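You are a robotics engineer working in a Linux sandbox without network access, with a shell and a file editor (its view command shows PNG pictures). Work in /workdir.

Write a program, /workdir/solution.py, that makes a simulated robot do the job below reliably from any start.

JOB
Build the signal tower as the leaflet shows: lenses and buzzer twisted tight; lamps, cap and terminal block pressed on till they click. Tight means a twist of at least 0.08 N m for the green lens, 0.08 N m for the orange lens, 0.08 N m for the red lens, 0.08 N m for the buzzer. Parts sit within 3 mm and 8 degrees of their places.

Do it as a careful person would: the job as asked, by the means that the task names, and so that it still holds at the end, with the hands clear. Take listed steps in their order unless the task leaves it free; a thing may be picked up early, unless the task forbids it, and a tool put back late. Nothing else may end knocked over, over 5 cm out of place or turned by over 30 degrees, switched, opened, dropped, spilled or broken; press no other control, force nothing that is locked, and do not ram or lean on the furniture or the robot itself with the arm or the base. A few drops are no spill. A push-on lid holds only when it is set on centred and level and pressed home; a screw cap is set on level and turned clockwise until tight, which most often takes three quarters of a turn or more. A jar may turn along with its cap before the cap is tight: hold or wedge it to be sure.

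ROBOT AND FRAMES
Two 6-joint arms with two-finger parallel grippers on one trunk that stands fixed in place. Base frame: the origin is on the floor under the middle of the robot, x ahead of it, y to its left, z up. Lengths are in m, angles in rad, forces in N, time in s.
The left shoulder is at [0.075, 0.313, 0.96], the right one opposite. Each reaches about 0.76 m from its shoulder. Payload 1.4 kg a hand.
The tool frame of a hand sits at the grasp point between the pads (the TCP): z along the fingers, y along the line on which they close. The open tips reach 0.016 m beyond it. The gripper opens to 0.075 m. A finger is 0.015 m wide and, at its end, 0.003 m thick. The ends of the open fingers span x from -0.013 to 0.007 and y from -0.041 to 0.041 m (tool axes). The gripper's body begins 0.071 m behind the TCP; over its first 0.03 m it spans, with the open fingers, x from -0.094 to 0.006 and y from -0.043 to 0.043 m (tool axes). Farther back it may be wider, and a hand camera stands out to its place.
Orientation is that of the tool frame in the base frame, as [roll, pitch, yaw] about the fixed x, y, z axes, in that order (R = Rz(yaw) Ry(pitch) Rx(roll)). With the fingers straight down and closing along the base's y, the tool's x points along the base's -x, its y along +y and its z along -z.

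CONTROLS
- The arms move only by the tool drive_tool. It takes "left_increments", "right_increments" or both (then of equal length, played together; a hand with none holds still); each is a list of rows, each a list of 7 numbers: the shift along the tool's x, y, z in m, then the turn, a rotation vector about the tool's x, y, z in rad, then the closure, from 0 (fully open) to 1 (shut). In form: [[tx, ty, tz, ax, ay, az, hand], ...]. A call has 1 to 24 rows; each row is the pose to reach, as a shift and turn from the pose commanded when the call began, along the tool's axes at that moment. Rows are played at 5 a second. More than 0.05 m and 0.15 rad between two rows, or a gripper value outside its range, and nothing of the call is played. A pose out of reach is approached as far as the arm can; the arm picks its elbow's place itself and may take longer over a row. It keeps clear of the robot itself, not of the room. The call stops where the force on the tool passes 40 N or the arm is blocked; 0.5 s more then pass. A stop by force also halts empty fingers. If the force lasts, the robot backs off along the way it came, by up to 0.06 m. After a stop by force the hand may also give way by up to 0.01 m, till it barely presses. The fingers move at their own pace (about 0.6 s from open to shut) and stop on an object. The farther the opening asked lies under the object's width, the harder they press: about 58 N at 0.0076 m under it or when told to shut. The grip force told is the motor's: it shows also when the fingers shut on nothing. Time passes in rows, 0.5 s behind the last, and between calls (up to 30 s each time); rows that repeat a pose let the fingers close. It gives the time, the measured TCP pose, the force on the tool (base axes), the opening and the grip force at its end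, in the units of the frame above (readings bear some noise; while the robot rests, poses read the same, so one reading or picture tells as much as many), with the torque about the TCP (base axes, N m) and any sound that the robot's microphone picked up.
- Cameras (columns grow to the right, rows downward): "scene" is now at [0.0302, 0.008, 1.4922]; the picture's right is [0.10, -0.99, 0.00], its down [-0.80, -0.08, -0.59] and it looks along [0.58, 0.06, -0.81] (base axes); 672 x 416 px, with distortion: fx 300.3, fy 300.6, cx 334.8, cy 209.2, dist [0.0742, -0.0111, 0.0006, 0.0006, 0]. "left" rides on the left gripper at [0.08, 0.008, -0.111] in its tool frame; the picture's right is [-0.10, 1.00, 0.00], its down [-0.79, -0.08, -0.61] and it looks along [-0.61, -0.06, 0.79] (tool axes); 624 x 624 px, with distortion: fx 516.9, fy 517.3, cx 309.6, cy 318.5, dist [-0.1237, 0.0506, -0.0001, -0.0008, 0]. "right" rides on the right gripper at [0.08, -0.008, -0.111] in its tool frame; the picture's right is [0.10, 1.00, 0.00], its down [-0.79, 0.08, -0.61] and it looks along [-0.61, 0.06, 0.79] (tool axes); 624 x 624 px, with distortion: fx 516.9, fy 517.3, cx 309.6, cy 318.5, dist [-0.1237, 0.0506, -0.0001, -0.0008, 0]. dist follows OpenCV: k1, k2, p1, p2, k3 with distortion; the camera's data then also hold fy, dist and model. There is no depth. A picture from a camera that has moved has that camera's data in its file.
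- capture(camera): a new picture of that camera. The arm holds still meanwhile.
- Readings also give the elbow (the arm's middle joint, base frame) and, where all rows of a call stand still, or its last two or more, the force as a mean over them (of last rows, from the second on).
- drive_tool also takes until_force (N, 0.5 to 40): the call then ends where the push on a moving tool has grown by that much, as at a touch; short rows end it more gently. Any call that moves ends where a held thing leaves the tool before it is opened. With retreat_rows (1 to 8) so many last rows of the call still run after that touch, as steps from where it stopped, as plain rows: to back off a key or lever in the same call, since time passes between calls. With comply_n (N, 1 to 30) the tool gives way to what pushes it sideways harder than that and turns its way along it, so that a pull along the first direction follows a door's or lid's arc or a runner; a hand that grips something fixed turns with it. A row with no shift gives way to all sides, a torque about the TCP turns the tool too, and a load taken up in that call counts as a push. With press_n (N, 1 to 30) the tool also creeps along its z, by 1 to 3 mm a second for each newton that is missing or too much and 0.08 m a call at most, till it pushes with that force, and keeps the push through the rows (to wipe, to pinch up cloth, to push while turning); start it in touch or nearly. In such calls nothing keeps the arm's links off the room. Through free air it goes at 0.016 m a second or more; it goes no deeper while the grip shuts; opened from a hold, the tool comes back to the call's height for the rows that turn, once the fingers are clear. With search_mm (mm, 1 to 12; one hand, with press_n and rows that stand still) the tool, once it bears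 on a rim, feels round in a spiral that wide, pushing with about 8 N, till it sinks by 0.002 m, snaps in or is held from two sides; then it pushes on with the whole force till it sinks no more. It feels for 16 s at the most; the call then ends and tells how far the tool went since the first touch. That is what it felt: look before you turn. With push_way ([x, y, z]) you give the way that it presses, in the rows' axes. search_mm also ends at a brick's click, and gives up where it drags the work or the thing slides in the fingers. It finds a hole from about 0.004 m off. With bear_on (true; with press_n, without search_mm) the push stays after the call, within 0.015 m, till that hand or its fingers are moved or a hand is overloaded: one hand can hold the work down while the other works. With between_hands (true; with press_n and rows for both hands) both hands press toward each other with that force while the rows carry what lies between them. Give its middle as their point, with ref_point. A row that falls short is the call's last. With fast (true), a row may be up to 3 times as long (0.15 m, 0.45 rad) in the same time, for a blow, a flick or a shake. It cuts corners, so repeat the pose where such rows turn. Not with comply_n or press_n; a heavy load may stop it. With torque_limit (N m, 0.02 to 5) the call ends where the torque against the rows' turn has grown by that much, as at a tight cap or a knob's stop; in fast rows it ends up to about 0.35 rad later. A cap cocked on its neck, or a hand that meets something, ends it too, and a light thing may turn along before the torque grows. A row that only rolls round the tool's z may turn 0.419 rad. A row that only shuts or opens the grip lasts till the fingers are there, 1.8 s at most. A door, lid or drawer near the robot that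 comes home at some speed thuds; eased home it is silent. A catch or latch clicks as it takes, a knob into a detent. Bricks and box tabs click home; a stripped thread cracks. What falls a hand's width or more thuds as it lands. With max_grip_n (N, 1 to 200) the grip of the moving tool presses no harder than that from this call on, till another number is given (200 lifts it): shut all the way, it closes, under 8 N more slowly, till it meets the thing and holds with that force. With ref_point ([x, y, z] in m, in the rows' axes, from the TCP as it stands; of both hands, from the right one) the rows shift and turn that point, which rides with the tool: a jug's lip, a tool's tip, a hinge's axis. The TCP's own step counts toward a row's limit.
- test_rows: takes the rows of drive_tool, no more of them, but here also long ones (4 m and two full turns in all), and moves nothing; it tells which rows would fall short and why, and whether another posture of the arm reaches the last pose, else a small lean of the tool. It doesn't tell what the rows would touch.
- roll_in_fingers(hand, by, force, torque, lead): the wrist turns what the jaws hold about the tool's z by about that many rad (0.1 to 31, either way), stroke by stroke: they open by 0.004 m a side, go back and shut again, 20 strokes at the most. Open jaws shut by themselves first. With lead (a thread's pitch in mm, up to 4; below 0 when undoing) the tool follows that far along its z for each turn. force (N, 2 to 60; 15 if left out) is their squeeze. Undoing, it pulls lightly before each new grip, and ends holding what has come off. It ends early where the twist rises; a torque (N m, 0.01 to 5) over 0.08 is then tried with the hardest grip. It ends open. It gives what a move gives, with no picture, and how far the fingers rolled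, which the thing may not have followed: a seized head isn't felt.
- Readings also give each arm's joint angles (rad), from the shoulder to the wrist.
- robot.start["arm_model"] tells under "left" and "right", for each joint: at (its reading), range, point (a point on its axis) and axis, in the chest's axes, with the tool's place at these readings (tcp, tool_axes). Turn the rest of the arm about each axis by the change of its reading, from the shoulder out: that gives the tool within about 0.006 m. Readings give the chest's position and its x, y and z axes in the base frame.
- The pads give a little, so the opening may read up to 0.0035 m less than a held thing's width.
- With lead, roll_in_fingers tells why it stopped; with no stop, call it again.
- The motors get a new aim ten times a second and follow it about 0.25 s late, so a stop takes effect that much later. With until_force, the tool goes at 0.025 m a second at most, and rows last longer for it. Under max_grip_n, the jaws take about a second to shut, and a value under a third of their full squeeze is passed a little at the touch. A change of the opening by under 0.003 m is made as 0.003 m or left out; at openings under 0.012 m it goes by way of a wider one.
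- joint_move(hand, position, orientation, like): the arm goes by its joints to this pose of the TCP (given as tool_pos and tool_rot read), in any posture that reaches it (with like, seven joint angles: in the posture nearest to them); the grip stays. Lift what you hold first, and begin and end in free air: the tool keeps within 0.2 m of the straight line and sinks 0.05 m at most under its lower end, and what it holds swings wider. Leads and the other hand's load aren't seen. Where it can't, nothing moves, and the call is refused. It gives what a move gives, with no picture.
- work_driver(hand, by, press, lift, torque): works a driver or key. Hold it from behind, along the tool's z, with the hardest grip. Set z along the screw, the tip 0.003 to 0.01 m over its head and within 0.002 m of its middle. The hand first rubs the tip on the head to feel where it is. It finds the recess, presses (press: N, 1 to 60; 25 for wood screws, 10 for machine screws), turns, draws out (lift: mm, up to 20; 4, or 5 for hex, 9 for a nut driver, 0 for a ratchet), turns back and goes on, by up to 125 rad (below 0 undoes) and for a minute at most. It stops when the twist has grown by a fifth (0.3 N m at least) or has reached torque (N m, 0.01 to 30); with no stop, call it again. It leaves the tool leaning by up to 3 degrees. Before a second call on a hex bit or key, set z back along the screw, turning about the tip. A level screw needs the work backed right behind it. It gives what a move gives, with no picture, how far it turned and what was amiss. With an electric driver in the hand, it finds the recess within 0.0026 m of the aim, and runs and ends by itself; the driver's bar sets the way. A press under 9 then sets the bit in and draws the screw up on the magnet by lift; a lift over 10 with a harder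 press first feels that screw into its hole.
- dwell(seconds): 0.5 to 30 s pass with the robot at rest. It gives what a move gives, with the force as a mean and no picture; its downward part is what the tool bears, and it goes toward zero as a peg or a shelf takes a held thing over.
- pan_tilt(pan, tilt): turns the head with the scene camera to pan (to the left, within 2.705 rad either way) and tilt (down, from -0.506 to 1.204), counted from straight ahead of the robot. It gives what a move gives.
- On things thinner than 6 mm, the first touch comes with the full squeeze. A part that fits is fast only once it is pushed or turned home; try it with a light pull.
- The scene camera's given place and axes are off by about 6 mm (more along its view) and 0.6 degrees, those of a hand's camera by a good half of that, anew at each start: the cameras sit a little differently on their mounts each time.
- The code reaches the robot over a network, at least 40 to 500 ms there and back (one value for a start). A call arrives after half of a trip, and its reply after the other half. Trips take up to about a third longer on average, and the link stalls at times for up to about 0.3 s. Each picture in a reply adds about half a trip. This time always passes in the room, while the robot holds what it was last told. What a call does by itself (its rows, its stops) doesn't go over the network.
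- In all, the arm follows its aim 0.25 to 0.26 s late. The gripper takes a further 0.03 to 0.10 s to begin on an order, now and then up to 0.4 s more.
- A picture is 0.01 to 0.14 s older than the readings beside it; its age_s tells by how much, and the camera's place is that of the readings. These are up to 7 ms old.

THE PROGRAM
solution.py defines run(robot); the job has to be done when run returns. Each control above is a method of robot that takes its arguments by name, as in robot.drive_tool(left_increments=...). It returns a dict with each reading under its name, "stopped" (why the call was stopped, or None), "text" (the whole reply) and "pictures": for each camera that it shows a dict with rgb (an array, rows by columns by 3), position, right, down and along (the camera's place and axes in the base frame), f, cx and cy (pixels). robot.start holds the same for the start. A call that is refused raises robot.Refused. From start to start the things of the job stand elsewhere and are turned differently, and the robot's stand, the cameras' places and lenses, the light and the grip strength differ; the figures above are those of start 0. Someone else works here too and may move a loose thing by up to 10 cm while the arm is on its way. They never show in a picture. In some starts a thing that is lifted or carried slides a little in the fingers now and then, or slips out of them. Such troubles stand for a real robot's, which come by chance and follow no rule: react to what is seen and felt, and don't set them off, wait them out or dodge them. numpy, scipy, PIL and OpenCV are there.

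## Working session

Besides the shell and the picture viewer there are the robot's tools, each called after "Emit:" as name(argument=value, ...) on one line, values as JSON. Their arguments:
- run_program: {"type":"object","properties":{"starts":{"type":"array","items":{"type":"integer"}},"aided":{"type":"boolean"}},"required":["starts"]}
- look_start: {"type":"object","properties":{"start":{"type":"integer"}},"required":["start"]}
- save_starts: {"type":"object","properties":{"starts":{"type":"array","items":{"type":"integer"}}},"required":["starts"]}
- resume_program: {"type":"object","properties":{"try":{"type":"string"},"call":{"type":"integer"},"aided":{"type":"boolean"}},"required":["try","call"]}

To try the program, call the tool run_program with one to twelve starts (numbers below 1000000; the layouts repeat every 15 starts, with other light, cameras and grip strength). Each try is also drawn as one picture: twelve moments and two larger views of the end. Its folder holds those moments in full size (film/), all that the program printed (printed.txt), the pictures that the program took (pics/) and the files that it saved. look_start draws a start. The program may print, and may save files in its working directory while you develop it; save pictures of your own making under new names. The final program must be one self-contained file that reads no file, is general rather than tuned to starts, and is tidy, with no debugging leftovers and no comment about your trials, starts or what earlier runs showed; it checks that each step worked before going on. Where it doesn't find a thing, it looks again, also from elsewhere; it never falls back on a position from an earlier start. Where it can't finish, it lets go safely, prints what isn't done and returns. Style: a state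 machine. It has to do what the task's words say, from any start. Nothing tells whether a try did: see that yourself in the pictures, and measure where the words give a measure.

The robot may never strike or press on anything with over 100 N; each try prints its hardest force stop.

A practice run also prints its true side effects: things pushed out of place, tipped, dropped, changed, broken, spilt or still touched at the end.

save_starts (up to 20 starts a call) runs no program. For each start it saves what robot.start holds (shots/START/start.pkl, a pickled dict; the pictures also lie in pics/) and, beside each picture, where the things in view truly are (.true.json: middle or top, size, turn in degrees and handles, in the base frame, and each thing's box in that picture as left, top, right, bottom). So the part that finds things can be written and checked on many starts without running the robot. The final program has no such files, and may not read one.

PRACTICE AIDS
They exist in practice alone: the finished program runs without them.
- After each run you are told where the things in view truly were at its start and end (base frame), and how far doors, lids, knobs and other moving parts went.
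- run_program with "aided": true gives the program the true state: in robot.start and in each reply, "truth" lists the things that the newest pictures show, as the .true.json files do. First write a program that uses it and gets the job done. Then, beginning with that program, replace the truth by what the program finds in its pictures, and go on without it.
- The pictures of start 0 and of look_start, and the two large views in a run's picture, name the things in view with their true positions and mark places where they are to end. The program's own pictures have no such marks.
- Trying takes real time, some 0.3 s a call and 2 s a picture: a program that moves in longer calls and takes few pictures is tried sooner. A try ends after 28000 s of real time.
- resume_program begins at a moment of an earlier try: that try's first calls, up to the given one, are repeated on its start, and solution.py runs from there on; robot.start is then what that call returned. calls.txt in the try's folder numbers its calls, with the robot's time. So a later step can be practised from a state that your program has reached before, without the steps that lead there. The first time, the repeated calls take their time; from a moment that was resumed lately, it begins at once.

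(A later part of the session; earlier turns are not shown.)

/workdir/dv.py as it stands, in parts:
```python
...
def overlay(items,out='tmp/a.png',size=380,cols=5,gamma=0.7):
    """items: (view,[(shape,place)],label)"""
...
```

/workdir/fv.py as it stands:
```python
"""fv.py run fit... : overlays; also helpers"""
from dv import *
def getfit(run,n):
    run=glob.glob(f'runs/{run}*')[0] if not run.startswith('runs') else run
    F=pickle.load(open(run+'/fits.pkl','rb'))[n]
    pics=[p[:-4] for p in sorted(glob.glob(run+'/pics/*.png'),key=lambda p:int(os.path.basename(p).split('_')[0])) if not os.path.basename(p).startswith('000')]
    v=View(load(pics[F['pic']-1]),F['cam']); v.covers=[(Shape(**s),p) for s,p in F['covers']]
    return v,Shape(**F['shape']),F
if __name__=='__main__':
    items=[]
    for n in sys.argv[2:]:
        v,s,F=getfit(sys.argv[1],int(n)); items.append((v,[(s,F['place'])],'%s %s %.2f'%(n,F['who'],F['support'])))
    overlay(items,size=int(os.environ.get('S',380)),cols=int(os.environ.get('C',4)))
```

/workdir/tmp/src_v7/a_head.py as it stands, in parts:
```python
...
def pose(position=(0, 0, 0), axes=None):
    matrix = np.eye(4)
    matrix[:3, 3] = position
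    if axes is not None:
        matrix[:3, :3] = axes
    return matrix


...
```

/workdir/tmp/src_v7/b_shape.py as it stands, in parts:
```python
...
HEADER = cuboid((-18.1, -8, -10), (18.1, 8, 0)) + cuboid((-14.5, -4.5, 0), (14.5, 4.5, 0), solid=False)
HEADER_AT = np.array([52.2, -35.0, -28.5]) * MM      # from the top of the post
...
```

Emit:
run_program(starts=[124,132,133,134,135,136,137,138,139,140,141,142])

```text
start 124: the program ran to its end; ended at 371 s after 178 calls; force stops 0; side effects: none; picture: runs/036_start124/film.png
truly, at the start (base frame, m): tower foot middle [0.422, 0.141, 0.765], turned 67.0 degrees; joint ring middle [0.407, -0.098, 0.769], turned -107.0 degrees; joint ring middle [0.356, -0.266, 0.769], turned -107.0 degrees; joint ring middle [0.483, -0.121, 0.769], turned -107.0 degrees; joint ring middle [0.433, -0.289, 0.769], turned -107.0 degrees; green lamp middle [0.397, 0.518, 0.774], turned -97.0 degrees; green lens middle [0.54, 0.324, 0.781], turned -97.0 degrees; orange lamp middle [0.376, 0.344, 0.774], turned -97.0 degrees; orange lens middle [0.466, 0.421, 0.781], turned -97.0 degrees; red lamp middle [0.386, 0.431, 0.774], turned -97.0 degrees; red lens middle [0.561, 0.498, 0.781], turned -97.0 degrees; buzzer middle [0.565, -0.145, 0.776], turned -107.0 degrees; tower cap middle [0.514, -0.314, 0.767], turned -107.0 degrees; terminal block middle [0.382, -0.182, 0.765], turned -107.0 degrees; tower fittings board middle [0.458, -0.205, 0.753], turned -107.0 degrees; tower parts board middle [0.466, 0.421, 0.75], turned -97.0 degrees
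truly, at the end (base frame, m): tower foot middle [0.422, 0.14, 0.765], turned 67.0 degrees; joint ring middle [0.407, -0.098, 0.769], turned -107.0 degrees; joint ring middle [0.356, -0.266, 0.769], turned -107.0 degrees; joint ring middle [0.483, -0.121, 0.769], turned -107.0 degrees; joint ring middle [0.433, -0.289, 0.769], turned -107.0 degrees; green lamp middle [0.397, 0.518, 0.774], turned -97.0 degrees; green lens middle [0.54, 0.324, 0.781], turned -97.0 degrees; orange lamp middle [0.376, 0.344, 0.774], turned -97.0 degrees; orange lens middle [0.466, 0.421, 0.781], turned -97.0 degrees; red lamp middle [0.386, 0.431, 0.774], turned -97.0 degrees; red lens middle [0.561, 0.498, 0.781], turned -97.0 degrees; buzzer middle [0.565, -0.145, 0.776], turned -107.0 degrees; tower cap middle [0.514, -0.314, 0.767], turned -107.0 degrees; terminal block middle [0.473, 0.175, 0.769], turned -113.0 degrees; tower parts board middle [0.466, 0.421, 0.75], turned -97.0 degrees; tower fittings board middle [0.458, -0.205, 0.753], turned -107.0 degrees
terminal block: it isn't home
terminal block: it isn't home
terminal block: it isn't home
terminal block: a pose is out of reach
terminal block: the right arm stopped: a pose is out of reach
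terminal block: a pose is out of reach
terminal block: a pose is out of reach
terminal block: a pose is out of reach
terminal block: a pose is out of reach
terminal block: a pose is out of reach
terminal block: a pose is out of reach
Not done: terminal block, joint ring, green lamp, green lens, joint ring, orange lamp, orange lens, joint ring, red lamp, red lens, joint ring, buzzer, cap

start 132: the program ran to its end; ended at 1185 s after 543 calls; force stops 0; side effects: none; picture: runs/036_start132/film.png
truly, at the start (base frame, m): tower foot middle [0.477, 0.096, 0.765], turned -41.0 degrees; joint ring middle [0.485, -0.115, 0.769], turned -109.0 degrees; joint ring middle [0.427, -0.281, 0.769], turned -109.0 degrees; joint ring middle [0.561, -0.141, 0.769], turned -109.0 degrees; joint ring middle [0.503, -0.307, 0.769], turned -109.0 degrees; green lamp middle [0.468, 0.518, 0.774], turned -95.0 degrees; green lens middle [0.618, 0.329, 0.781], turned -95.0 degrees; orange lamp middle [0.453, 0.342, 0.774], turned -95.0 degrees; orange lens middle [0.54, 0.423, 0.781], turned -95.0 degrees; red lamp middle [0.461, 0.43, 0.774], turned -95.0 degrees; red lens middle [0.632, 0.504, 0.781], turned -95.0 degrees; buzzer middle [0.641, -0.169, 0.776], turned -109.0 degrees; tower cap middle [0.584, -0.335, 0.767], turned -109.0 degrees; terminal block middle [0.456, -0.198, 0.765], turned -109.0 degrees; tower fittings board middle [0.532, -0.224, 0.753], turned -109.0 degrees; tower parts board middle [0.54, 0.423, 0.75], turned -95.0 degrees
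truly, at the end (base frame, m): tower foot middle [0.536, 0.029, 0.765], turned -41.0 degrees; joint ring middle [0.536, 0.028, 0.782], turned -112.0 degrees; joint ring middle [0.536, 0.028, 0.857], turned -55.0 degrees; joint ring middle [0.536, 0.029, 0.82], turned -65.0 degrees; joint ring middle [0.536, 0.028, 0.894], turned -55.0 degrees; green lens middle [0.536, 0.029, 0.807], turned 52.0 degrees; orange lens middle [0.536, 0.029, 0.844], turned 41.0 degrees; red lamp middle [0.536, 0.029, 0.879], turned -143.0 degrees; red lens middle [0.536, 0.029, 0.881], turned 35.0 degrees; buzzer middle [0.536, 0.029, 0.913], turned 93.0 degrees; tower cap middle [0.536, 0.029, 0.93], turned -67.0 degrees; terminal block middle [0.553, -0.031, 0.768], turned -40.0 degrees; tower parts board middle [0.54, 0.423, 0.75], turned -95.0 degrees; tower fittings board middle [0.532, -0.224, 0.753], turned -109.0 degrees
terminal block: the tower isn't where it was
The tower is built.

start 133: the program ran to its end; ended at 1139 s after 545 calls; force stops 0; side effects: none; picture: runs/036_start133/film.png
truly, at the start (base frame, m): tower foot middle [0.57, 0.03, 0.765], turned 36.0 degrees; joint ring middle [0.464, -0.145, 0.769], turned -113.0 degrees; joint ring middle [0.394, -0.306, 0.769], turned -113.0 degrees; joint ring middle [0.538, -0.177, 0.769], turned -113.0 degrees; joint ring middle [0.468, -0.338, 0.769], turned -113.0 degrees; green lamp middle [0.421, 0.371, 0.774], turned -79.0 degrees; green lens middle [0.617, 0.231, 0.781], turned -79.0 degrees; orange lamp middle [0.455, 0.199, 0.774], turned -79.0 degrees; orange lens middle [0.517, 0.3, 0.781], turned -79.0 degrees; red lamp middle [0.438, 0.285, 0.774], turned -79.0 degrees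; red lens middle [0.583, 0.403, 0.781], turned -79.0 degrees; buzzer middle [0.615, -0.21, 0.776], turned -113.0 degrees; tower cap middle [0.545, -0.372, 0.767], turned -113.0 degrees; terminal block middle [0.429, -0.225, 0.765], turned -113.0 degrees; tower fittings board middle [0.502, -0.257, 0.753], turned -113.0 degrees; tower parts board middle [0.517, 0.3, 0.75], turned -79.0 degrees
truly, at the end (base frame, m): tower foot middle [0.569, 0.03, 0.765], turned 34.0 degrees; joint ring middle [0.569, 0.03, 0.782], turned -115.0 degrees; joint ring middle [0.569, 0.03, 0.857], turned -58.0 degrees; joint ring middle [0.569, 0.03, 0.82], turned -114.0 degrees; joint ring middle [0.569, 0.031, 0.894], turned -58.0 degrees; green lens middle [0.569, 0.03, 0.807], turned 79.0 degrees; orange lens middle [0.569, 0.03, 0.844], turned 73.0 degrees; red lamp middle [0.569, 0.031, 0.879], turned -104.0 degrees; red lens middle [0.569, 0.03, 0.881], turned 62.0 degrees; buzzer middle [0.569, 0.03, 0.913], turned 91.0 degrees; tower cap middle [0.569, 0.03, 0.93], turned -71.0 degrees; terminal block middle [0.631, 0.031, 0.768], turned -145.0 degrees; tower fittings board middle [0.502, -0.257, 0.753], turned -113.0 degrees; tower parts board middle [0.517, 0.3, 0.75], turned -79.0 degrees
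The tower is built.

start 134: the program ran to its end; ended at 1198 s after 546 calls; force stops 0; side effects: none; picture: runs/036_start134/film.png
truly, at the start (base frame, m): tower foot middle [0.488, 0.16, 0.765], turned 161.0 degrees; joint ring middle [0.334, -0.022, 0.769], turned -89.0 degrees; joint ring middle [0.337, -0.197, 0.769], turned -89.0 degrees; joint ring middle [0.414, -0.02, 0.769], turned -89.0 degrees; joint ring middle [0.417, -0.196, 0.769], turned -89.0 degrees; green lamp middle [0.365, 0.51, 0.774], turned -84.0 degrees; green lens middle [0.548, 0.353, 0.781], turned -84.0 degrees; orange lamp middle [0.384, 0.335, 0.774], turned -84.0 degrees; orange lens middle [0.454, 0.431, 0.781], turned -84.0 degrees; red lamp middle [0.374, 0.422, 0.774], turned -84.0 degrees; red lens middle [0.529, 0.528, 0.781], turned -84.0 degrees; buzzer middle [0.499, -0.018, 0.776], turned -89.0 degrees; tower cap middle [0.502, -0.194, 0.767], turned -89.0 degrees; terminal block middle [0.335, -0.109, 0.765], turned -89.0 degrees; tower fittings board middle [0.415, -0.108, 0.753], turned -89.0 degrees; tower parts board middle [0.454, 0.431, 0.75], turned -84.0 degrees
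truly, at the end (base frame, m): tower foot middle [0.487, 0.16, 0.765], turned 159.0 degrees; joint ring middle [0.487, 0.16, 0.82], turned -36.0 degrees; joint ring middle [0.487, 0.16, 0.894], turned -34.0 degrees; joint ring middle [0.487, 0.161, 0.857], turned -49.0 degrees; green lens middle [0.487, 0.16, 0.807], turned 55.0 degrees; orange lens middle [0.487, 0.16, 0.844], turned 59.0 degrees; red lens middle [0.487, 0.16, 0.881], turned 52.0 degrees; buzzer middle [0.487, 0.16, 0.913], turned 108.0 degrees; tower cap middle [0.487, 0.16, 0.93], turned -55.0 degrees; terminal block middle [0.451, 0.21, 0.768], turned -19.0 degrees; tower parts board middle [0.454, 0.431, 0.75], turned -84.0 degrees; tower fittings board middle [0.415, -0.108, 0.753], turned -89.0 degrees
The tower is built.

start 135: the program ran to its end; ended at 1318 s after 578 calls; force stops 0; side effects: none; picture: runs/036_start135/film.png
truly, at the start (base frame, m): tower foot middle [0.528, 0.088, 0.765], turned 159.0 degrees; joint ring middle [0.44, -0.107, 0.769], turned -76.0 degrees; joint ring middle [0.483, -0.278, 0.769], turned -76.0 degrees; joint ring middle [0.517, -0.088, 0.769], turned -76.0 degrees; joint ring middle [0.561, -0.258, 0.769], turned -76.0 degrees; green lamp middle [0.474, 0.488, 0.774], turned -84.0 degrees; green lens middle [0.656, 0.33, 0.781], turned -84.0 degrees; orange lamp middle [0.492, 0.313, 0.774], turned -84.0 degrees; orange lens middle [0.563, 0.409, 0.781], turned -84.0 degrees; red lamp middle [0.483, 0.4, 0.774], turned -84.0 degrees; red lens middle [0.638, 0.505, 0.781], turned -84.0 degrees; buzzer middle [0.6, -0.067, 0.776], turned -76.0 degrees; tower cap middle [0.643, -0.238, 0.767], turned -76.0 degrees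; terminal block middle [0.461, -0.192, 0.765], turned -76.0 degrees; tower fittings board middle [0.539, -0.173, 0.753], turned -76.0 degrees; tower parts board middle [0.563, 0.409, 0.75], turned -84.0 degrees
truly, at the end (base frame, m): tower foot middle [0.526, 0.087, 0.765], turned 156.0 degrees; joint ring middle [0.526, 0.087, 0.82], turned -61.0 degrees; joint ring middle [0.526, 0.087, 0.857], turned -53.0 degrees; green lens middle [0.526, 0.087, 0.807], turned 66.0 degrees; orange lens middle [0.526, 0.087, 0.844], turned 57.0 degrees; red lamp middle [0.526, 0.087, 0.879], turned -124.0 degrees; red lens middle [0.526, 0.087, 0.881], turned 51.0 degrees; buzzer middle [0.526, 0.087, 0.913], turned 118.0 degrees; tower cap middle [0.526, 0.087, 0.93], turned -42.0 degrees; terminal block middle [0.492, 0.14, 0.768], turned -23.0 degrees; tower parts board middle [0.563, 0.409, 0.75], turned -84.0 degrees; tower fittings board middle [0.539, -0.173, 0.753], turned -76.0 degrees
orange lens: it isn't home
The tower is built.

start 136: the program ran to its end; ended at 1322 s after 650 calls; force stops 0; side effects: none; picture: runs/036_start136/film.png
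truly, at the start (base frame, m): tower foot middle [0.527, 0.091, 0.765], turned -75.0 degrees; joint ring middle [0.362, -0.21, 0.769], turned -63.0 degrees; joint ring middle [0.441, -0.367, 0.769], turned -63.0 degrees; joint ring middle [0.433, -0.174, 0.769], turned -63.0 degrees; joint ring middle [0.512, -0.331, 0.769], turned -63.0 degrees; green lamp middle [0.384, 0.463, 0.774], turned -91.0 degrees; orange lamp middle [0.381, 0.287, 0.774], turned -91.0 degrees; orange lens middle [0.462, 0.374, 0.781], turned -91.0 degrees; red lamp middle [0.382, 0.375, 0.774], turned -91.0 degrees; red lens middle [0.549, 0.46, 0.781], turned -91.0 degrees; buzzer middle [0.509, -0.136, 0.776], turned -63.0 degrees; tower cap middle [0.588, -0.293, 0.767], turned -63.0 degrees; terminal block middle [0.401, -0.288, 0.765], turned -63.0 degrees; tower fittings board middle [0.473, -0.252, 0.753], turned -63.0 degrees; tower parts board middle [0.462, 0.374, 0.75], turned -91.0 degrees
truly, at the end (base frame, m): tower foot middle [0.527, 0.091, 0.765], turned -76.0 degrees; joint ring middle [0.527, 0.092, 0.894], turned 7.0 degrees; joint ring middle [0.527, 0.091, 0.857], turned 7.0 degrees; green lens middle [0.527, 0.091, 0.807], turned 66.0 degrees; orange lens middle [0.527, 0.091, 0.844], turned 53.0 degrees; red lens middle [0.527, 0.091, 0.881], turned 46.0 degrees; buzzer middle [0.527, 0.091, 0.913], turned 137.0 degrees; tower cap middle [0.527, 0.091, 0.93], turned -25.0 degrees; terminal block middle [0.507, 0.032, 0.768], turned -76.0 degrees; tower fittings board middle [0.473, -0.252, 0.753], turned -63.0 degrees; tower parts board middle [0.462, 0.374, 0.75], turned -91.0 degrees
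joint ring: it isn't home
The tower is built.

start 137: the program ran to its end; ended at 1172 s after 562 calls; force stops 0; side effects: none; picture: runs/036_start137/film.png
truly, at the start (base frame, m): tower foot middle [0.506, 0.043, 0.765], turned -104.0 degrees; joint ring middle [0.382, -0.191, 0.769], turned -74.0 degrees; joint ring middle [0.429, -0.36, 0.769], turned -74.0 degrees; joint ring middle [0.46, -0.169, 0.769], turned -74.0 degrees; joint ring middle [0.506, -0.339, 0.769], turned -74.0 degrees; green lamp middle [0.382, 0.385, 0.774], turned -91.0 degrees; green lens middle [0.545, 0.206, 0.781], turned -91.0 degrees; orange lamp middle [0.38, 0.209, 0.774], turned -91.0 degrees; orange lens middle [0.461, 0.295, 0.781], turned -91.0 degrees; red lamp middle [0.381, 0.297, 0.774], turned -91.0 degrees; red lens middle [0.547, 0.382, 0.781], turned -91.0 degrees; buzzer middle [0.541, -0.146, 0.776], turned -74.0 degrees; tower cap middle [0.588, -0.316, 0.767], turned -74.0 degrees; terminal block middle [0.406, -0.275, 0.765], turned -74.0 degrees; tower parts board middle [0.461, 0.295, 0.75], turned -91.0 degrees; tower fittings board middle [0.483, -0.254, 0.753], turned -74.0 degrees
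truly, at the end (base frame, m): tower foot middle [0.506, 0.043, 0.765], turned -105.0 degrees; joint ring middle [0.506, 0.043, 0.82], turned -53.0 degrees; joint ring middle [0.506, 0.043, 0.894], turned -45.0 degrees; joint ring middle [0.506, 0.043, 0.782], turned -54.0 degrees; joint ring middle [0.505, 0.043, 0.857], turned -52.0 degrees; green lens middle [0.506, 0.043, 0.807], turned 69.0 degrees; orange lens middle [0.506, 0.043, 0.844], turned 59.0 degrees; red lamp middle [0.505, 0.043, 0.879], turned -121.0 degrees; red lens middle [0.506, 0.043, 0.881], turned 47.0 degrees; buzzer middle [0.506, 0.043, 0.913], turned 123.0 degrees; tower cap middle [0.506, 0.043, 0.93], turned -36.0 degrees; terminal block middle [0.459, 0.001, 0.768], turned -105.0 degrees; tower fittings board middle [0.483, -0.254, 0.753], turned -74.0 degrees; tower parts board middle [0.461, 0.295, 0.75], turned -91.0 degrees
red lens: the left arm stopped: stopped in row 14 (left hand): the held thing left the tool; the commanded pose is now the measured one
buzzer: the right arm stopped: stopped in row 8 (right hand): the held thing left the tool; the commanded pose is now the measured one
The tower is built.

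start 138: the program ran to its end; ended at 1208 s after 550 calls; force stops 0; side effects: none; picture: runs/036_start138/film.png
truly, at the start (base frame, m): tower foot middle [0.555, 0.013, 0.765], turned -5.0 degrees; joint ring middle [0.363, -0.243, 0.769], turned -66.0 degrees; joint ring middle [0.433, -0.404, 0.769], turned -66.0 degrees; joint ring middle [0.436, -0.211, 0.769], turned -66.0 degrees; joint ring middle [0.506, -0.373, 0.769], turned -66.0 degrees; green lamp middle [0.463, 0.366, 0.774], turned -85.0 degrees; green lens middle [0.641, 0.204, 0.781], turned -85.0 degrees; orange lamp middle [0.477, 0.19, 0.774], turned -85.0 degrees; orange lens middle [0.549, 0.285, 0.781], turned -85.0 degrees; red lamp middle [0.47, 0.278, 0.774], turned -85.0 degrees; red lens middle [0.627, 0.379, 0.781], turned -85.0 degrees; buzzer middle [0.514, -0.177, 0.776], turned -66.0 degrees; tower cap middle [0.584, -0.338, 0.767], turned -66.0 degrees; terminal block middle [0.398, -0.324, 0.765], turned -66.0 degrees; tower fittings board middle [0.471, -0.292, 0.753], turned -66.0 degrees; tower parts board middle [0.549, 0.285, 0.75], turned -85.0 degrees
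truly, at the end (base frame, m): tower foot middle [0.555, 0.014, 0.765], turned -7.0 degrees; joint ring middle [0.555, 0.014, 0.82], turned -58.0 degrees; joint ring middle [0.555, 0.014, 0.894], turned -2.0 degrees; joint ring middle [0.554, 0.014, 0.782], turned -59.0 degrees; joint ring middle [0.555, 0.014, 0.857], turned -1.0 degrees; green lens middle [0.555, 0.014, 0.807], turned 71.0 degrees; orange lens middle [0.555, 0.014, 0.844], turned 68.0 degrees; red lamp middle [0.554, 0.014, 0.879], turned -112.0 degrees; red lens middle [0.555, 0.014, 0.881], turned 57.0 degrees; buzzer middle [0.555, 0.014, 0.913], turned 133.0 degrees; tower cap middle [0.555, 0.014, 0.93], turned -30.0 degrees; terminal block middle [0.602, -0.026, 0.768], turned -6.0 degrees; tower fittings board middle [0.471, -0.292, 0.753], turned -66.0 degrees; tower parts board middle [0.549, 0.285, 0.75], turned -85.0 degrees
buzzer: the right arm stopped: stopped in row 14 (right hand): the held thing left the tool; the commanded pose is now the measured one
The tower is built.

start 139: the program ran to its end; ended at 1116 s after 538 calls; force stops 0; side effects: none; picture: runs/036_start139/film.png
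truly, at the start (base frame, m): tower foot middle [0.422, 0.141, 0.765], turned 67.0 degrees; joint ring middle [0.407, -0.098, 0.769], turned -107.0 degrees; joint ring middle [0.356, -0.266, 0.769], turned -107.0 degrees; joint ring middle [0.483, -0.121, 0.769], turned -107.0 degrees; joint ring middle [0.433, -0.289, 0.769], turned -107.0 degrees; green lamp middle [0.397, 0.518, 0.774], turned -97.0 degrees; green lens middle [0.54, 0.324, 0.781], turned -97.0 degrees; orange lamp middle [0.376, 0.344, 0.774], turned -97.0 degrees; orange lens middle [0.466, 0.421, 0.781], turned -97.0 degrees; red lamp middle [0.386, 0.431, 0.774], turned -97.0 degrees; red lens middle [0.561, 0.498, 0.781], turned -97.0 degrees; buzzer middle [0.565, -0.145, 0.776], turned -107.0 degrees; tower cap middle [0.514, -0.314, 0.767], turned -107.0 degrees; terminal block middle [0.382, -0.182, 0.765], turned -107.0 degrees; tower fittings board middle [0.458, -0.205, 0.753], turned -107.0 degrees; tower parts board middle [0.466, 0.421, 0.75], turned -97.0 degrees
truly, at the end (base frame, m): tower foot middle [0.42, 0.141, 0.765], turned 63.0 degrees; joint ring middle [0.42, 0.141, 0.782], turned -98.0 degrees; joint ring middle [0.42, 0.141, 0.857], turned -42.0 degrees; joint ring middle [0.42, 0.141, 0.82], turned -98.0 degrees; joint ring middle [0.421, 0.141, 0.894], turned -42.0 degrees; green lens middle [0.42, 0.141, 0.807], turned 53.0 degrees; orange lens middle [0.42, 0.141, 0.844], turned 40.0 degrees; red lamp middle [0.42, 0.141, 0.879], turned -144.0 degrees; red lens middle [0.42, 0.141, 0.881], turned 36.0 degrees; buzzer middle [0.42, 0.141, 0.913], turned 104.0 degrees; tower cap middle [0.42, 0.141, 0.93], turned -54.0 degrees; terminal block middle [0.474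, 0.172, 0.768], turned -116.0 degrees; tower fittings board middle [0.458, -0.205, 0.753], turned -107.0 degrees; tower parts board middle [0.466, 0.421, 0.75], turned -97.0 degrees
The tower is built.

start 140: the program ran to its end; ended at 1009 s after 509 calls; force stops 0; side effects: none; picture: runs/036_start140/film.png
truly, at the start (base frame, m): tower foot middle [0.502, 0.197, 0.765], turned 89.0 degrees; joint ring middle [0.355, 0.052, 0.769], turned -99.0 degrees; joint ring middle [0.327, -0.122, 0.769], turned -99.0 degrees; joint ring middle [0.434, 0.039, 0.769], turned -99.0 degrees; joint ring middle [0.406, -0.134, 0.769], turned -99.0 degrees; green lamp middle [0.418, 0.546, 0.774], turned -89.0 degrees; green lens middle [0.585, 0.371, 0.781], turned -89.0 degrees; orange lamp middle [0.42, 0.37, 0.774], turned -89.0 degrees; orange lens middle [0.499, 0.458, 0.781], turned -89.0 degrees; red lamp middle [0.419, 0.458, 0.774], turned -89.0 degrees; red lens middle [0.583, 0.547, 0.781], turned -89.0 degrees; buzzer middle [0.518, 0.026, 0.776], turned -99.0 degrees; tower cap middle [0.49, -0.148, 0.767], turned -99.0 degrees; terminal block middle [0.341, -0.035, 0.765], turned -99.0 degrees; tower fittings board middle [0.42, -0.048, 0.753], turned -99.0 degrees; tower parts board middle [0.499, 0.458, 0.75], turned -89.0 degrees
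truly, at the end (base frame, m): tower foot middle [0.502, 0.197, 0.765], turned 88.0 degrees; joint ring middle [0.501, 0.197, 0.82], turned -48.0 degrees; joint ring middle [0.502, 0.197, 0.894], turned -27.0 degrees; joint ring middle [0.501, 0.197, 0.782], turned -97.0 degrees; joint ring middle [0.501, 0.197, 0.857], turned -47.0 degrees; green lens middle [0.502, 0.197, 0.807], turned 68.0 degrees; orange lens middle [0.502, 0.197, 0.844], turned 57.0 degrees; red lens middle [0.502, 0.197, 0.881], turned 47.0 degrees; buzzer middle [0.502, 0.197, 0.913], turned 99.0 degrees; tower cap middle [0.502, 0.197, 0.93], turned -66.0 degrees; terminal block middle [0.537, 0.248, 0.768], turned -92.0 degrees; tower parts board middle [0.499, 0.458, 0.75], turned -89.0 degrees; tower fittings board middle [0.42, -0.048, 0.753], turned -99.0 degrees
The tower is built.

start 141: the program ran to its end; ended at 1279 s after 553 calls; force stops 0; side effects: none; picture: runs/036_start141/film.png
truly, at the start (base frame, m): tower foot middle [0.521, 0.022, 0.765], turned 3.0 degrees; joint ring middle [0.415, -0.26, 0.769], turned -76.0 degrees; joint ring middle [0.459, -0.431, 0.769], turned -76.0 degrees; joint ring middle [0.493, -0.24, 0.769], turned -76.0 degrees; joint ring middle [0.537, -0.411, 0.769], turned -76.0 degrees; green lamp middle [0.453, 0.415, 0.774], turned -102.0 degrees; green lens middle [0.576, 0.207, 0.781], turned -102.0 degrees; orange lamp middle [0.415, 0.243, 0.774], turned -102.0 degrees; orange lens middle [0.512, 0.311, 0.781], turned -102.0 degrees; red lamp middle [0.434, 0.329, 0.774], turned -102.0 degrees; red lens middle [0.614, 0.379, 0.781], turned -102.0 degrees; buzzer middle [0.575, -0.219, 0.776], turned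 -76.0 degrees; tower cap middle [0.619, -0.39, 0.767], turned -76.0 degrees; terminal block middle [0.437, -0.345, 0.765], turned -76.0 degrees; tower fittings board middle [0.515, -0.325, 0.753], turned -76.0 degrees; tower parts board middle [0.512, 0.311, 0.75], turned -102.0 degrees
truly, at the end (base frame, m): tower foot middle [0.521, 0.023, 0.765], turned 2.0 degrees; joint ring middle [0.521, 0.023, 0.82], turned -56.0 degrees; joint ring middle [0.521, 0.022, 0.894], turned 1.0 degrees; joint ring middle [0.521, 0.022, 0.782], turned -56.0 degrees; joint ring middle [0.521, 0.023, 0.857], turned -53.0 degrees; green lens middle [0.521, 0.023, 0.807], turned 56.0 degrees; orange lens middle [0.521, 0.023, 0.844], turned 45.0 degrees; red lamp middle [0.52, 0.023, 0.879], turned -138.0 degrees; red lens middle [0.521, 0.023, 0.881], turned 38.0 degrees; buzzer middle [0.521, 0.023, 0.913], turned 130.0 degrees; tower cap middle [0.521, 0.023, 0.93], turned -32.0 degrees; terminal block middle [0.575, -0.009, 0.768], turned 4.0 degrees; tower fittings board middle [0.515, -0.325, 0.753], turned -76.0 degrees; tower parts board middle [0.512, 0.311, 0.75], turned -102.0 degrees
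The tower is built.

start 142: the program ran to its end; ended at 1392 s after 576 calls; force stops 0; side effects: none; picture: runs/036_start142/film.png
truly, at the start (base frame, m): tower foot middle [0.522, 0.024, 0.765], turned -128.0 degrees; joint ring middle [0.451, -0.171, 0.769], turned -94.0 degrees; joint ring middle [0.439, -0.347, 0.769], turned -94.0 degrees; joint ring middle [0.531, -0.177, 0.769], turned -94.0 degrees; joint ring middle [0.518, -0.352, 0.769], turned -94.0 degrees; green lamp middle [0.426, 0.4, 0.774], turned -71.0 degrees; green lens middle [0.639, 0.287, 0.781], turned -71.0 degrees; orange lamp middle [0.483, 0.233, 0.774], turned -71.0 degrees; orange lens middle [0.53, 0.343, 0.781], turned -71.0 degrees; red lamp middle [0.455, 0.317, 0.774], turned -71.0 degrees; red lens middle [0.582, 0.453, 0.781], turned -71.0 degrees; buzzer middle [0.616, -0.183, 0.776], turned -94.0 degrees; tower cap middle [0.604, -0.358, 0.767], turned -94.0 degrees; terminal block middle [0.445, -0.259, 0.765], turned -94.0 degrees; tower parts board middle [0.53, 0.343, 0.75], turned -71.0 degrees; tower fittings board middle [0.525, -0.265, 0.753], turned -94.0 degrees
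truly, at the end (base frame, m): tower foot middle [0.522, 0.025, 0.765], turned -129.0 degrees; joint ring middle [0.522, 0.025, 0.82], turned -56.0 degrees; joint ring middle [0.522, 0.025, 0.894], turned -65.0 degrees; joint ring middle [0.521, 0.024, 0.782], turned -57.0 degrees; joint ring middle [0.522, 0.024, 0.857], turned -63.0 degrees; green lens middle [0.522, 0.025, 0.807], turned 78.0 degrees; orange lens middle [0.522, 0.025, 0.844], turned 73.0 degrees; red lamp middle [0.521, 0.025, 0.879], turned -105.0 degrees; red lens middle [0.522, 0.025, 0.881], turned 62.0 degrees; buzzer middle [0.522, 0.025, 0.913], turned 109.0 degrees; tower cap middle [0.522, 0.025, 0.93], turned -52.0 degrees; terminal block middle [0.463, 0.005, 0.768], turned -129.0 degrees; tower fittings board middle [0.525, -0.265, 0.753], turned -94.0 degrees; tower parts board middle [0.53, 0.343, 0.75], turned -71.0 degrees
terminal block: it isn't home
The tower is built.
```

```bash
cd /workdir; grep -v "\['stops so far: [0-9]*'\]" runs/036_start124/dev.txt | cut -c1-170 | sed -n 15,190p
```

```text
  fit 9 see_tower [0.3 -0.3 0.0|0.3 0.0 0.0] sup 0.94 sc 0.69 n 419 0.4s
## choose 0 terminal block call 30 foot [423.5 142.5]
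  plan left 0.5 -1.24 -0.284 part [375.0 -175.0 778.0] 0
## approach 0 terminal block call 30 foot [423.5 142.5]
  fit 10 see_part [9.3 -11.3 -1.6|0.1 1.3 72.5] sup 0.99 sc 0.71 n 120 2.0s
  fit 11 see_part [1.2 5.3 -0.8|-0.5 0.3 0.9] sup 0.94 sc 0.69 n 116 0.3s
  plan right 0.75 1.26 1.21 part [381.9 -182.2 778.0] 1.28
## take 0 terminal block call 39 foot [423.5 142.5]
  fit 12 see_part [0.5 0.4 0.1|-0.6 0.2 -0.8] sup 0.92 sc 0.65 n 139 0.2s
  settle 2 [0.1 -0.0 0.6|0.3 -0.0 0.0] trim [-0.7 0.3 -1.2]
   hold w 13 tip-part (heading frame) [-2.5 0.3 -11.6] pitch 0.75 take-yaw -0.288
    take [-94.9 -361.1 19.5|0.0 0.5 3.1] F [0.5, 0.5, -0.7] Tz -0.02 w 0.013 54.2
## bring 0 terminal block call 46 foot [423.5 142.5]
  fit 13 see_held [-0.1 -0.6 -0.0|-2.1 1.3 -1.5] sup 0.73 sc 0.37 n 149 0.3s
  fit 14 see_held [-1.2 -2.3 1.0|-0.6 0.4 0.1] sup 0.78 sc 0.39 n 129 0.3s
  fit 15 see_tower [0.1 -1.3 -0.0|-0.2 0.3 0.0] sup 0.96 sc 0.82 n 220 1.2s
  settle 2 [0.9 0.5 0.0|-0.4 0.2 -0.2] trim [1.6 0.3 3.7]
## line_up 0 terminal block call 51 foot [424.0 141.8]
  settle 3 [-0.0 -0.4 0.1|-0.1 -0.0 -0.2] trim [0.6 -0.1 -0.4]
  fit 16 see_held [-0.4 -0.9 0.7|1.6 -0.4 0.1] sup 0.90 sc 0.48 n 130 0.3s
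  fit 17 see_held [1.7 4.0 -4.1|-10.0 4.0 -0.7] sup 0.77 sc 0.55 n 151 0.2s
  fit 18 see_tower [-1.6 -0.7 0.2|-0.1 -0.1 -0.0] sup 0.92 sc 0.69 n 442 0.4s
  settle 2 [0.3 -0.2 0.1|0.1 0.1 -0.2] trim [-0.1 0.6 -0.8]
  fit 19 see_held [-0.3 -0.6 0.2|-0.1 -0.4 -0.2] sup 0.87 sc 0.45 n 142 0.3s
  fit 20 see_held [-0.4 -0.9 0.2|-0.2 -0.4 -0.1] sup 0.87 sc 0.46 n 142 0.2s
  fit 21 see_tower [0.4 -0.1 0.2|-0.0 -0.0 -0.0] sup 0.85 sc 0.65 n 455 0.4s
  settle 3 [-0.4 0.0 -0.6|-0.1 -0.0 -0.1] trim [0.1 -0.6 -1.9]
  fit 22 see_held [-0.1 -0.1 0.0|-0.1 -0.1 0.0] sup 0.83 sc 0.45 n 142 0.2s
  fit 23 see_held [0.9 2.2 -1.6|-3.1 1.3 -0.4] sup 0.83 sc 0.46 n 146 0.2s
  fit 24 see_tower [-0.1 -0.2 0.1|0.0 -0.0 0.0] sup 0.87 sc 0.65 n 472 0.5s
    line_up [-0.4 -0.0 10.3|-0.2 -0.1 -0.1] F [0.2, -0.3, -0.1] Tz -0.05 w 0.013 54.4
## seat 0 terminal block call 62 foot [423.0 141.4]
    slide False 8 [-3.4 0.4 6.3]
    slide False 9 [0.6 -0.3 4.5]
    seat [0.5 0.5 4.5|-2.3 2.4 -0.6] F [-3.8, -5.5, 5.7] Tz 0 w 0.013 54.2
## press 0 terminal block call 81 foot [423.0 141.4]
    push 19 False [-1.7 0.5 6.1|0.3 0.6 -0.3] F [-6.9, -8.0, 1.5] Tz -0.09 w 0.013 54
    press [-1.7 0.5 6.1|0.3 0.6 -0.3] F [-6.9, -8.0, 1.5] Tz -0.09 w 0.013 54
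## back_off 0 terminal block call 82 foot [423.0 141.4]
  fit 25 see_held [-0.0 0.0 -0.0|-0.2 -0.2 0.1] sup 0.73 sc 0.42 n 142 0.3s
  fit 26 see_held [-0.0 -0.0 -0.0|-0.3 -0.3 0.1] sup 0.73 sc 0.42 n 142 0.2s
  fit 27 see_tower [-1.1 1.1 0.3|-0.0 -0.1 -0.0] sup 0.90 sc 0.67 n 462 0.4s
    back_off [-0.1 -3.1 9.0|-0.6 0.5 -0.6] F [-0.7, -0.9, -1.4] Tz 0.02 w 0.013 53.9
## bring 0 terminal block call 85 foot [422.2 142.3]
  fit 28 see_held [-0.2 0.1 -0.0|0.1 0.6 0.8] sup 0.83 sc 0.43 n 125 0.2s
  fit 29 see_held [1.9 5.2 -4.9|-11.2 4.7 -0.5] sup 0.82 sc 0.55 n 148 0.2s
  fit 30 see_tower [1.9 -1.2 0.5|-0.2 0.1 -0.0] sup 0.98 sc 0.83 n 217 0.9s
  settle 2 [-0.5 -0.8 -2.3|0.0 0.2 0.1] trim [-0.5 -0.2 -2.8]
## line_up 0 terminal block call 89 foot [423.8 141.6]
  settle 1 [0.4 0.4 -0.5|0.2 0.0 0.0] trim [-0.5 -0.2 -2.8]
  fit 31 see_held [0.1 -0.3 0.0|0.1 0.0 -0.9] sup 0.79 sc 0.44 n 142 0.3s
  fit 32 see_held [-0.2 -0.1 0.0|0.1 0.1 0.3] sup 0.81 sc 0.42 n 130 0.2s
  fit 33 see_tower [-0.3 -0.5 0.0|-0.1 -0.1 -0.0] sup 0.87 sc 0.66 n 459 0.5s
  settle 4 [-0.2 -0.3 -0.4|-0.2 0.3 -0.3] trim [0.9 0.4 2.3]
  fit 34 see_held [0.0 -0.0 -0.0|-0.1 -0.1 -0.0] sup 0.79 sc 0.42 n 140 0.3s
  fit 35 see_held [0.0 -0.0 -0.0|-0.1 -0.1 -0.0] sup 0.80 sc 0.42 n 141 0.2s
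  fit 36 see_tower [-0.4 0.1 -0.1|0.0 -0.1 -0.0] sup 0.85 sc 0.64 n 452 0.5s
    line_up [0.3 -0.6 10.6|-0.3 0.2 -0.5] F [-2.0, -0.9, 0.6] Tz 0 w 0.013 53.5
## seat 0 terminal block call 96 foot [423.2 141.3]
    slide True 3 [-0.7 0.5 5.4]
    slide False 8 [-3.7 0.6 6.5]
    slide False 9 [0.7 0.5 4.3]
    seat [-0.2 0.8 4.3|-2.5 2.4 -0.7] F [-4.1, -5.8, 5.4] Tz -0.03 w 0.013 54
## press 0 terminal block call 118 foot [423.2 141.3]
    push 24 False [-1.3 -0.0 6.8|0.1 0.5 -0.4] F [-2.5, -1.2, 0.3] Tz -0.06 w 0.013 53.7
    press [-1.3 -0.0 6.8|0.1 0.5 -0.4] F [-2.5, -1.2, 0.3] Tz -0.06 w 0.013 53.7
## back_off 0 terminal block call 119 foot [423.2 141.3]
  fit 37 see_held [0.2 0.3 -0.1|0.0 0.1 -0.4] sup 0.74 sc 0.42 n 160 0.3s
  fit 38 see_held [0.3 0.6 -0.2|0.0 0.0 -0.4] sup 0.78 sc 0.42 n 151 0.3s
  fit 39 see_tower [-0.9 0.8 0.7|-0.0 -0.2 -0.0] sup 0.89 sc 0.67 n 461 0.5s
    back_off [-0.4 -2.7 8.6|-0.4 0.7 -0.9] F [0.0, 0.1, -1.6] Tz 0.02 w 0.013 53.5
## bring 0 terminal block call 122 foot [422.5 142.1]
  fit 40 see_held [-0.1 -0.0 0.0|-0.1 0.1 0.6] sup 0.82 sc 0.42 n 133 0.3s
  fit 41 see_held [1.8 5.3 -4.9|-11.1 4.0 -0.0] sup 0.82 sc 0.53 n 148 0.3s
  fit 42 see_tower [1.0 -0.5 0.1|-0.2 0.0 0.0] sup 0.96 sc 0.81 n 227 1.2s
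  settle 1 [1.1 -0.4 2.8|-0.0 0.0 0.0] trim [0.0 0.0 0.0]
## line_up 0 terminal block call 125 foot [423.4 142.0]
  settle 3 [-0.1 -0.3 0.1|-0.1 0.1 0.1] trim [-0.9 0.6 -2.9]
  fit 43 see_held [-0.1 -0.3 0.0|0.0 -0.1 -0.3] sup 0.80 sc 0.46 n 143 0.2s
  fit 44 see_held [2.1 4.6 -4.8|-11.2 4.5 -0.8] sup 0.82 sc 0.59 n 151 0.2s
  fit 45 see_tower [-0.7 -0.2 -0.3|0.0 -0.1 0.0] sup 0.86 sc 0.67 n 454 0.3s
  settle 5 [-0.5 -0.4 0.3|-0.4 0.3 -0.2] trim [1.4 2.0 4.8]
  fit 46 see_held [0.1 0.5 -0.1|-0.2 0.2 0.2] sup 0.82 sc 0.55 n 158 0.3s
  fit 47 see_held [0.2 0.8 -0.1|-0.2 0.2 0.1] sup 0.81 sc 0.56 n 158 0.3s
  fit 48 see_tower [0.4 1.5 0.6|-1.0 -0.2 -0.0] sup 0.86 sc 0.69 n 469 0.6s
  settle 3 [0.0 0.4 1.2|-0.0 0.1 -0.1] trim [-0.8 1.0 -0.9]
  fit 49 see_held [0.0 -0.1 -0.0|0.0 0.1 0.1] sup 0.87 sc 0.60 n 158 0.3s
  fit 50 see_held [0.0 -0.1 -0.0|0.0 0.1 0.1] sup 0.88 sc 0.60 n 158 0.4s
  fit 51 see_tower [0.0 0.5 -0.1|-1.0 -0.1 0.0] sup 0.89 sc 0.70 n 452 0.5s
    line_up [0.1 -0.3 12.3|0.1 0.2 -0.0] F [0.0, -0.1, 0.7] Tz -0.01 w 0.013 54.2
## seat 0 terminal block call 139 foot [423.0 143.6]
    seat [0.1 -0.5 1.6|-0.2 0.2 -0.4] F [0.1, 1.0, 2.4] Tz -0.04 w 0.013 54.3
## press 0 terminal block call 141 foot [423.0 143.6]
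  !! 142 drive_tool ['stopped in row 12 (right hand): the arm was blocked; the commanded pose is now the measure'] tool [469.3 165.8 788.0] w 0.013
    push 29 False [1.0 3.4 1.0|1.8 -0.2 -1.1] F [-6.7, -7.5, 8.0] Tz 0.02 w 0.013 53.8
    press [1.0 3.4 1.0|1.8 -0.2 -1.1] F [-6.7, -7.5, 8.0] Tz 0.02 w 0.013 53.8
## back_off 0 terminal block call 142 foot [423.0 143.6]
  fit 52 see_held [0.1 0.3 0.0|-0.1 -0.2 -0.4] sup 0.69 sc 0.51 n 158 0.3s
  fit 53 see_held [0.2 0.6 0.0|-0.1 -0.3 -0.4] sup 0.70 sc 0.51 n 158 0.3s
  fit 54 see_tower [-0.5 -2.9 0.3|0.2 -0.0 0.0] sup 0.83 sc 0.51 n 264 0.5s
    back_off [1.8 3.6 2.4|-1.3 0.4 -0.7] F [-0.5, 0.3, -1.8] Tz -0.19 w 0.013 53.9
## release 0 terminal block call 145 foot [422.7 141.1]
## check 0 terminal block call 148 foot [422.7 141.1]
  fit 55 check [-3.3 -6.1 -3.2|0.5 -0.3 2.9] sup 0.55 sc 0.47 n 148 0.4s
  fit 56 check [-7.1 -16.3 -10.2|11.9 -7.3 -0.0] sup 0.58 sc 0.41 n 121 0.4s
## regrip 0 terminal block call 149 foot [422.7 141.1]
  settle 5 [-1.4 -1.5 -5.8|-3.8 3.5 0.2] trim [9.7 6.9 12.0]
  settle 2 [4.2 2.4 0.7|-2.6 1.9 -0.1] trim [4.2 3.5 10.0]
   hold w 13.2 tip-part (heading frame) [-0.2 -0.7 -12.3] pitch 0.75 take-yaw 1.31
## back_off 0 terminal block call 158 foot [422.7 141.1]
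  fit 57 see_held [1.4 0.1 0.1|1.2 -0.3 0.1] sup 0.47 sc 0.33 n 141 0.3s
  fit 58 see_held [0.7 -1.2 -0.6|4.5 -2.1 0.4] sup 0.56 sc 0.33 n 143 0.4s
  fit 59 see_tower [-0.9 1.6 -0.9|0.2 0.2 0.0] sup 0.86 sc 0.64 n 608 0.7s
    back_off [-5.1 -13.2 -1.2|-3.1 2.7 0.5] F [6.5, 5.0, -0.8] Tz 0.11 w 0.013 54.2
## release 0 terminal block call 161 foot [422.4 142.8]
  XX release 0 terminal block Setback('a pose is out of reach')
## recover 0 terminal block call 163 foot [422.4 142.8]
## release 0 terminal block call 163 foot [422.4 142.8]
  !! 164 drive_tool ['right hand out of reach, approached as far as the arm can: row 3 (row 3: the arm is stretc'] tool [477.2 168.7 796.9] w 0.0218
  XX release 0 terminal block Setback('the right arm stopped: a pose is out of reach')
## recover 0 terminal block call 164 foot [422.4 142.8]
## release 0 terminal block call 164 foot [422.4 142.8]
  XX release 0 terminal block Setback('a pose is out of reach')
## recover 0 terminal block call 166 foot [422.4 142.8]
## release 0 terminal block call 166 foot [422.4 142.8]
  XX release 0 terminal block Setback('a pose is out of reach')
## recover 0 terminal block call 168 foot [422.4 142.8]
## release 0 terminal block call 168 foot [422.4 142.8]
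  XX release 0 terminal block Setback('a pose is out of reach')
## recover 0 terminal block call 170 foot [422.4 142.8]
## release 0 terminal block call 170 foot [422.4 142.8]
  XX release 0 terminal block Setback('a pose is out of reach')
## recover 0 terminal block call 172 foot [422.4 142.8]
## release 0 terminal block call 172 foot [422.4 142.8]
  XX release 0 terminal block Setback('a pose is out of reach')
## recover 0 terminal block call 174 foot [422.4 142.8]
## release 0 terminal block call 174 foot [422.4 142.8]
  XX release 0 terminal block Setback('a pose is out of reach')
## give_up 0 terminal block call 176 foot [422.4 142.8]
left off [0.3, 0.1, -0.2, -1.0, 1.4, 1.6] gain [0.1, -0.1, 0.1, -0.1, -0.4, 0.2] play 0.0018
right off [0.3, 1.1, -0.0, 2.6, 1.1, -1.4] gain [0.3, 0.2, 0.1, 0.2, 0.1, 0.1] play 0.00175
END done 0
```

```bash
cd /workdir && cat > tmp/v.py <<'E'
from fv import *
items=[]
for a,b in ((22,24),(25,27),(34,36),(49,51),(52,54)):
    v,s,F=getfit('036_start124',a); _,s2,G=getfit('036_start124',b)
    items.append((v,[(s,F['place']),(HEADER,G['place']@pose(HEADER_AT))],'%d'%a))
v,s,F=getfit('036_start124',55); items.append((v,[(s,F['place']),(s,F['guess'])],'55'))
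overlay(items,size=500,cols=3)
E
PYTHONPATH=. python3 tmp/v.py
```

```text
Traceback (most recent call last):
  File "/workdir/tmp/v.py", line 1, in <module>
    from fv import *
  File "/workdir/fv.py", line 2, in <module>
    from dv import *
  File "/workdir/dv.py", line 5, in <module>
    for _f in sorted(glob.glob('/workdir/src/*.py')): exec(compile(open(_f).read(),_f,'exec'))
                                                      ~~~~^^^^^^^^^^^^^^^^^^^^^^^^^^^^^^^^^^^^
  File "/workdir/src/a_head.py", line 7, in <module>
    import cv2
ModuleNotFoundError: No module named 'cv2'
```

View /workdir/tmp/a.png

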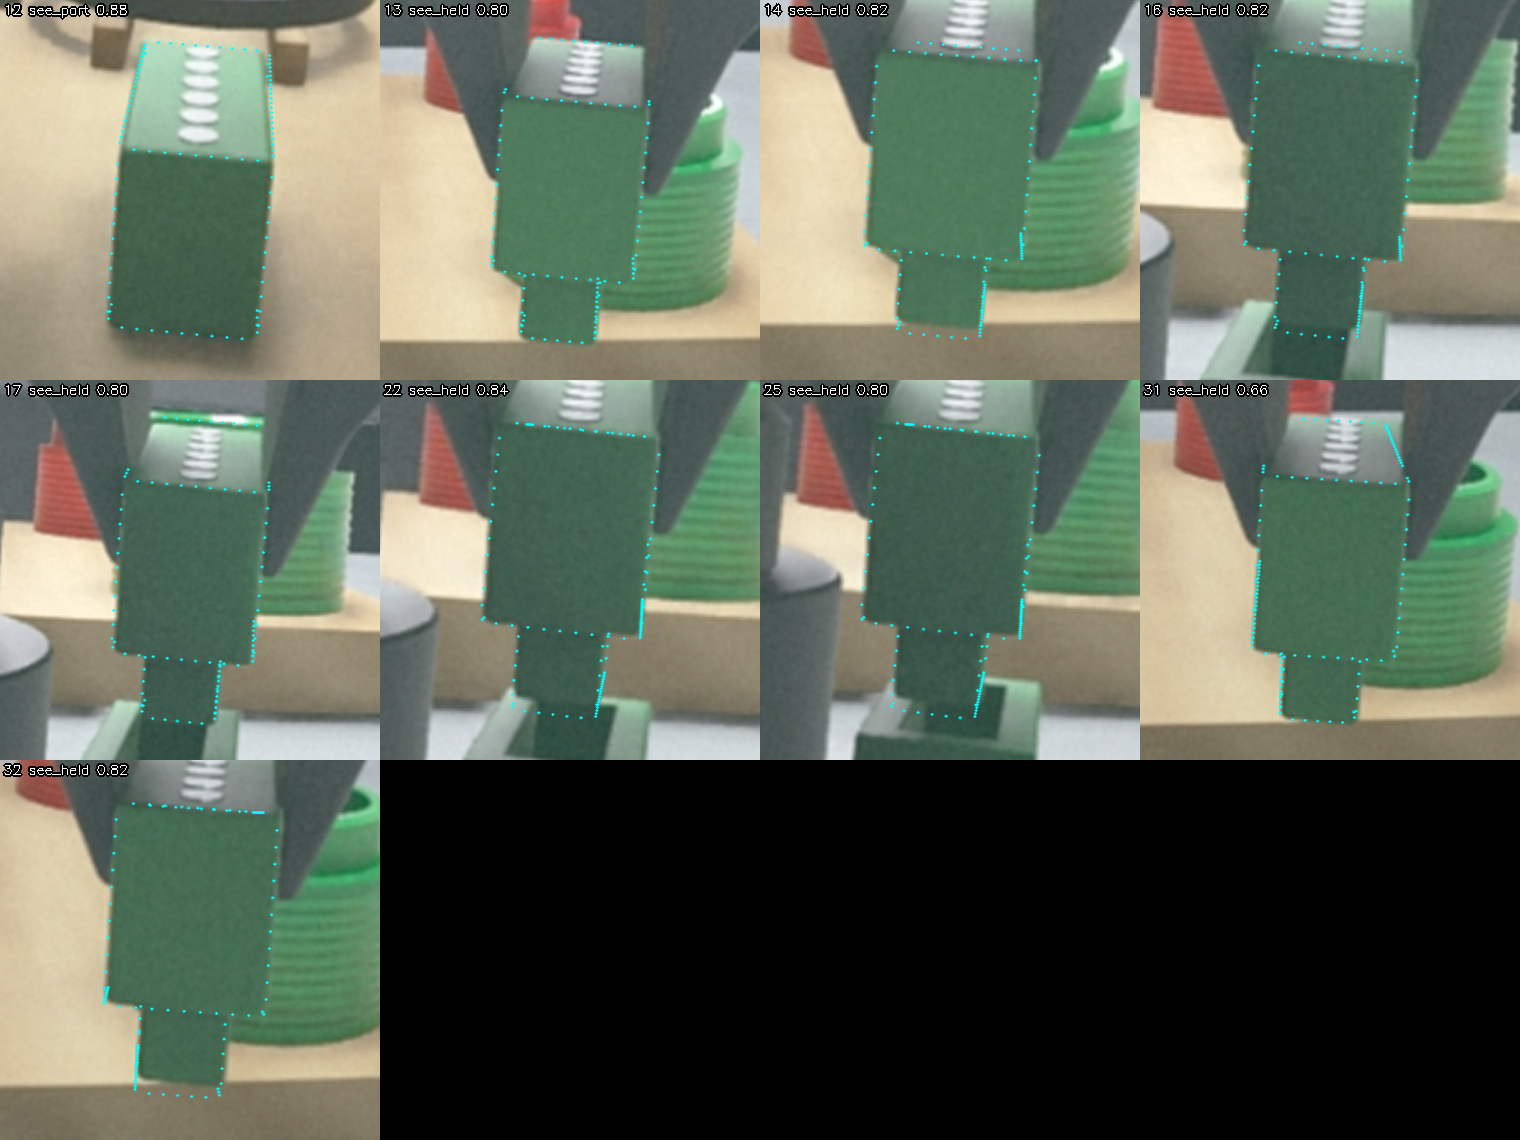

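```bash
cd /workdir && cp tmp/v.py t59.py && python3 t59.py
```

```text
(no output)
```

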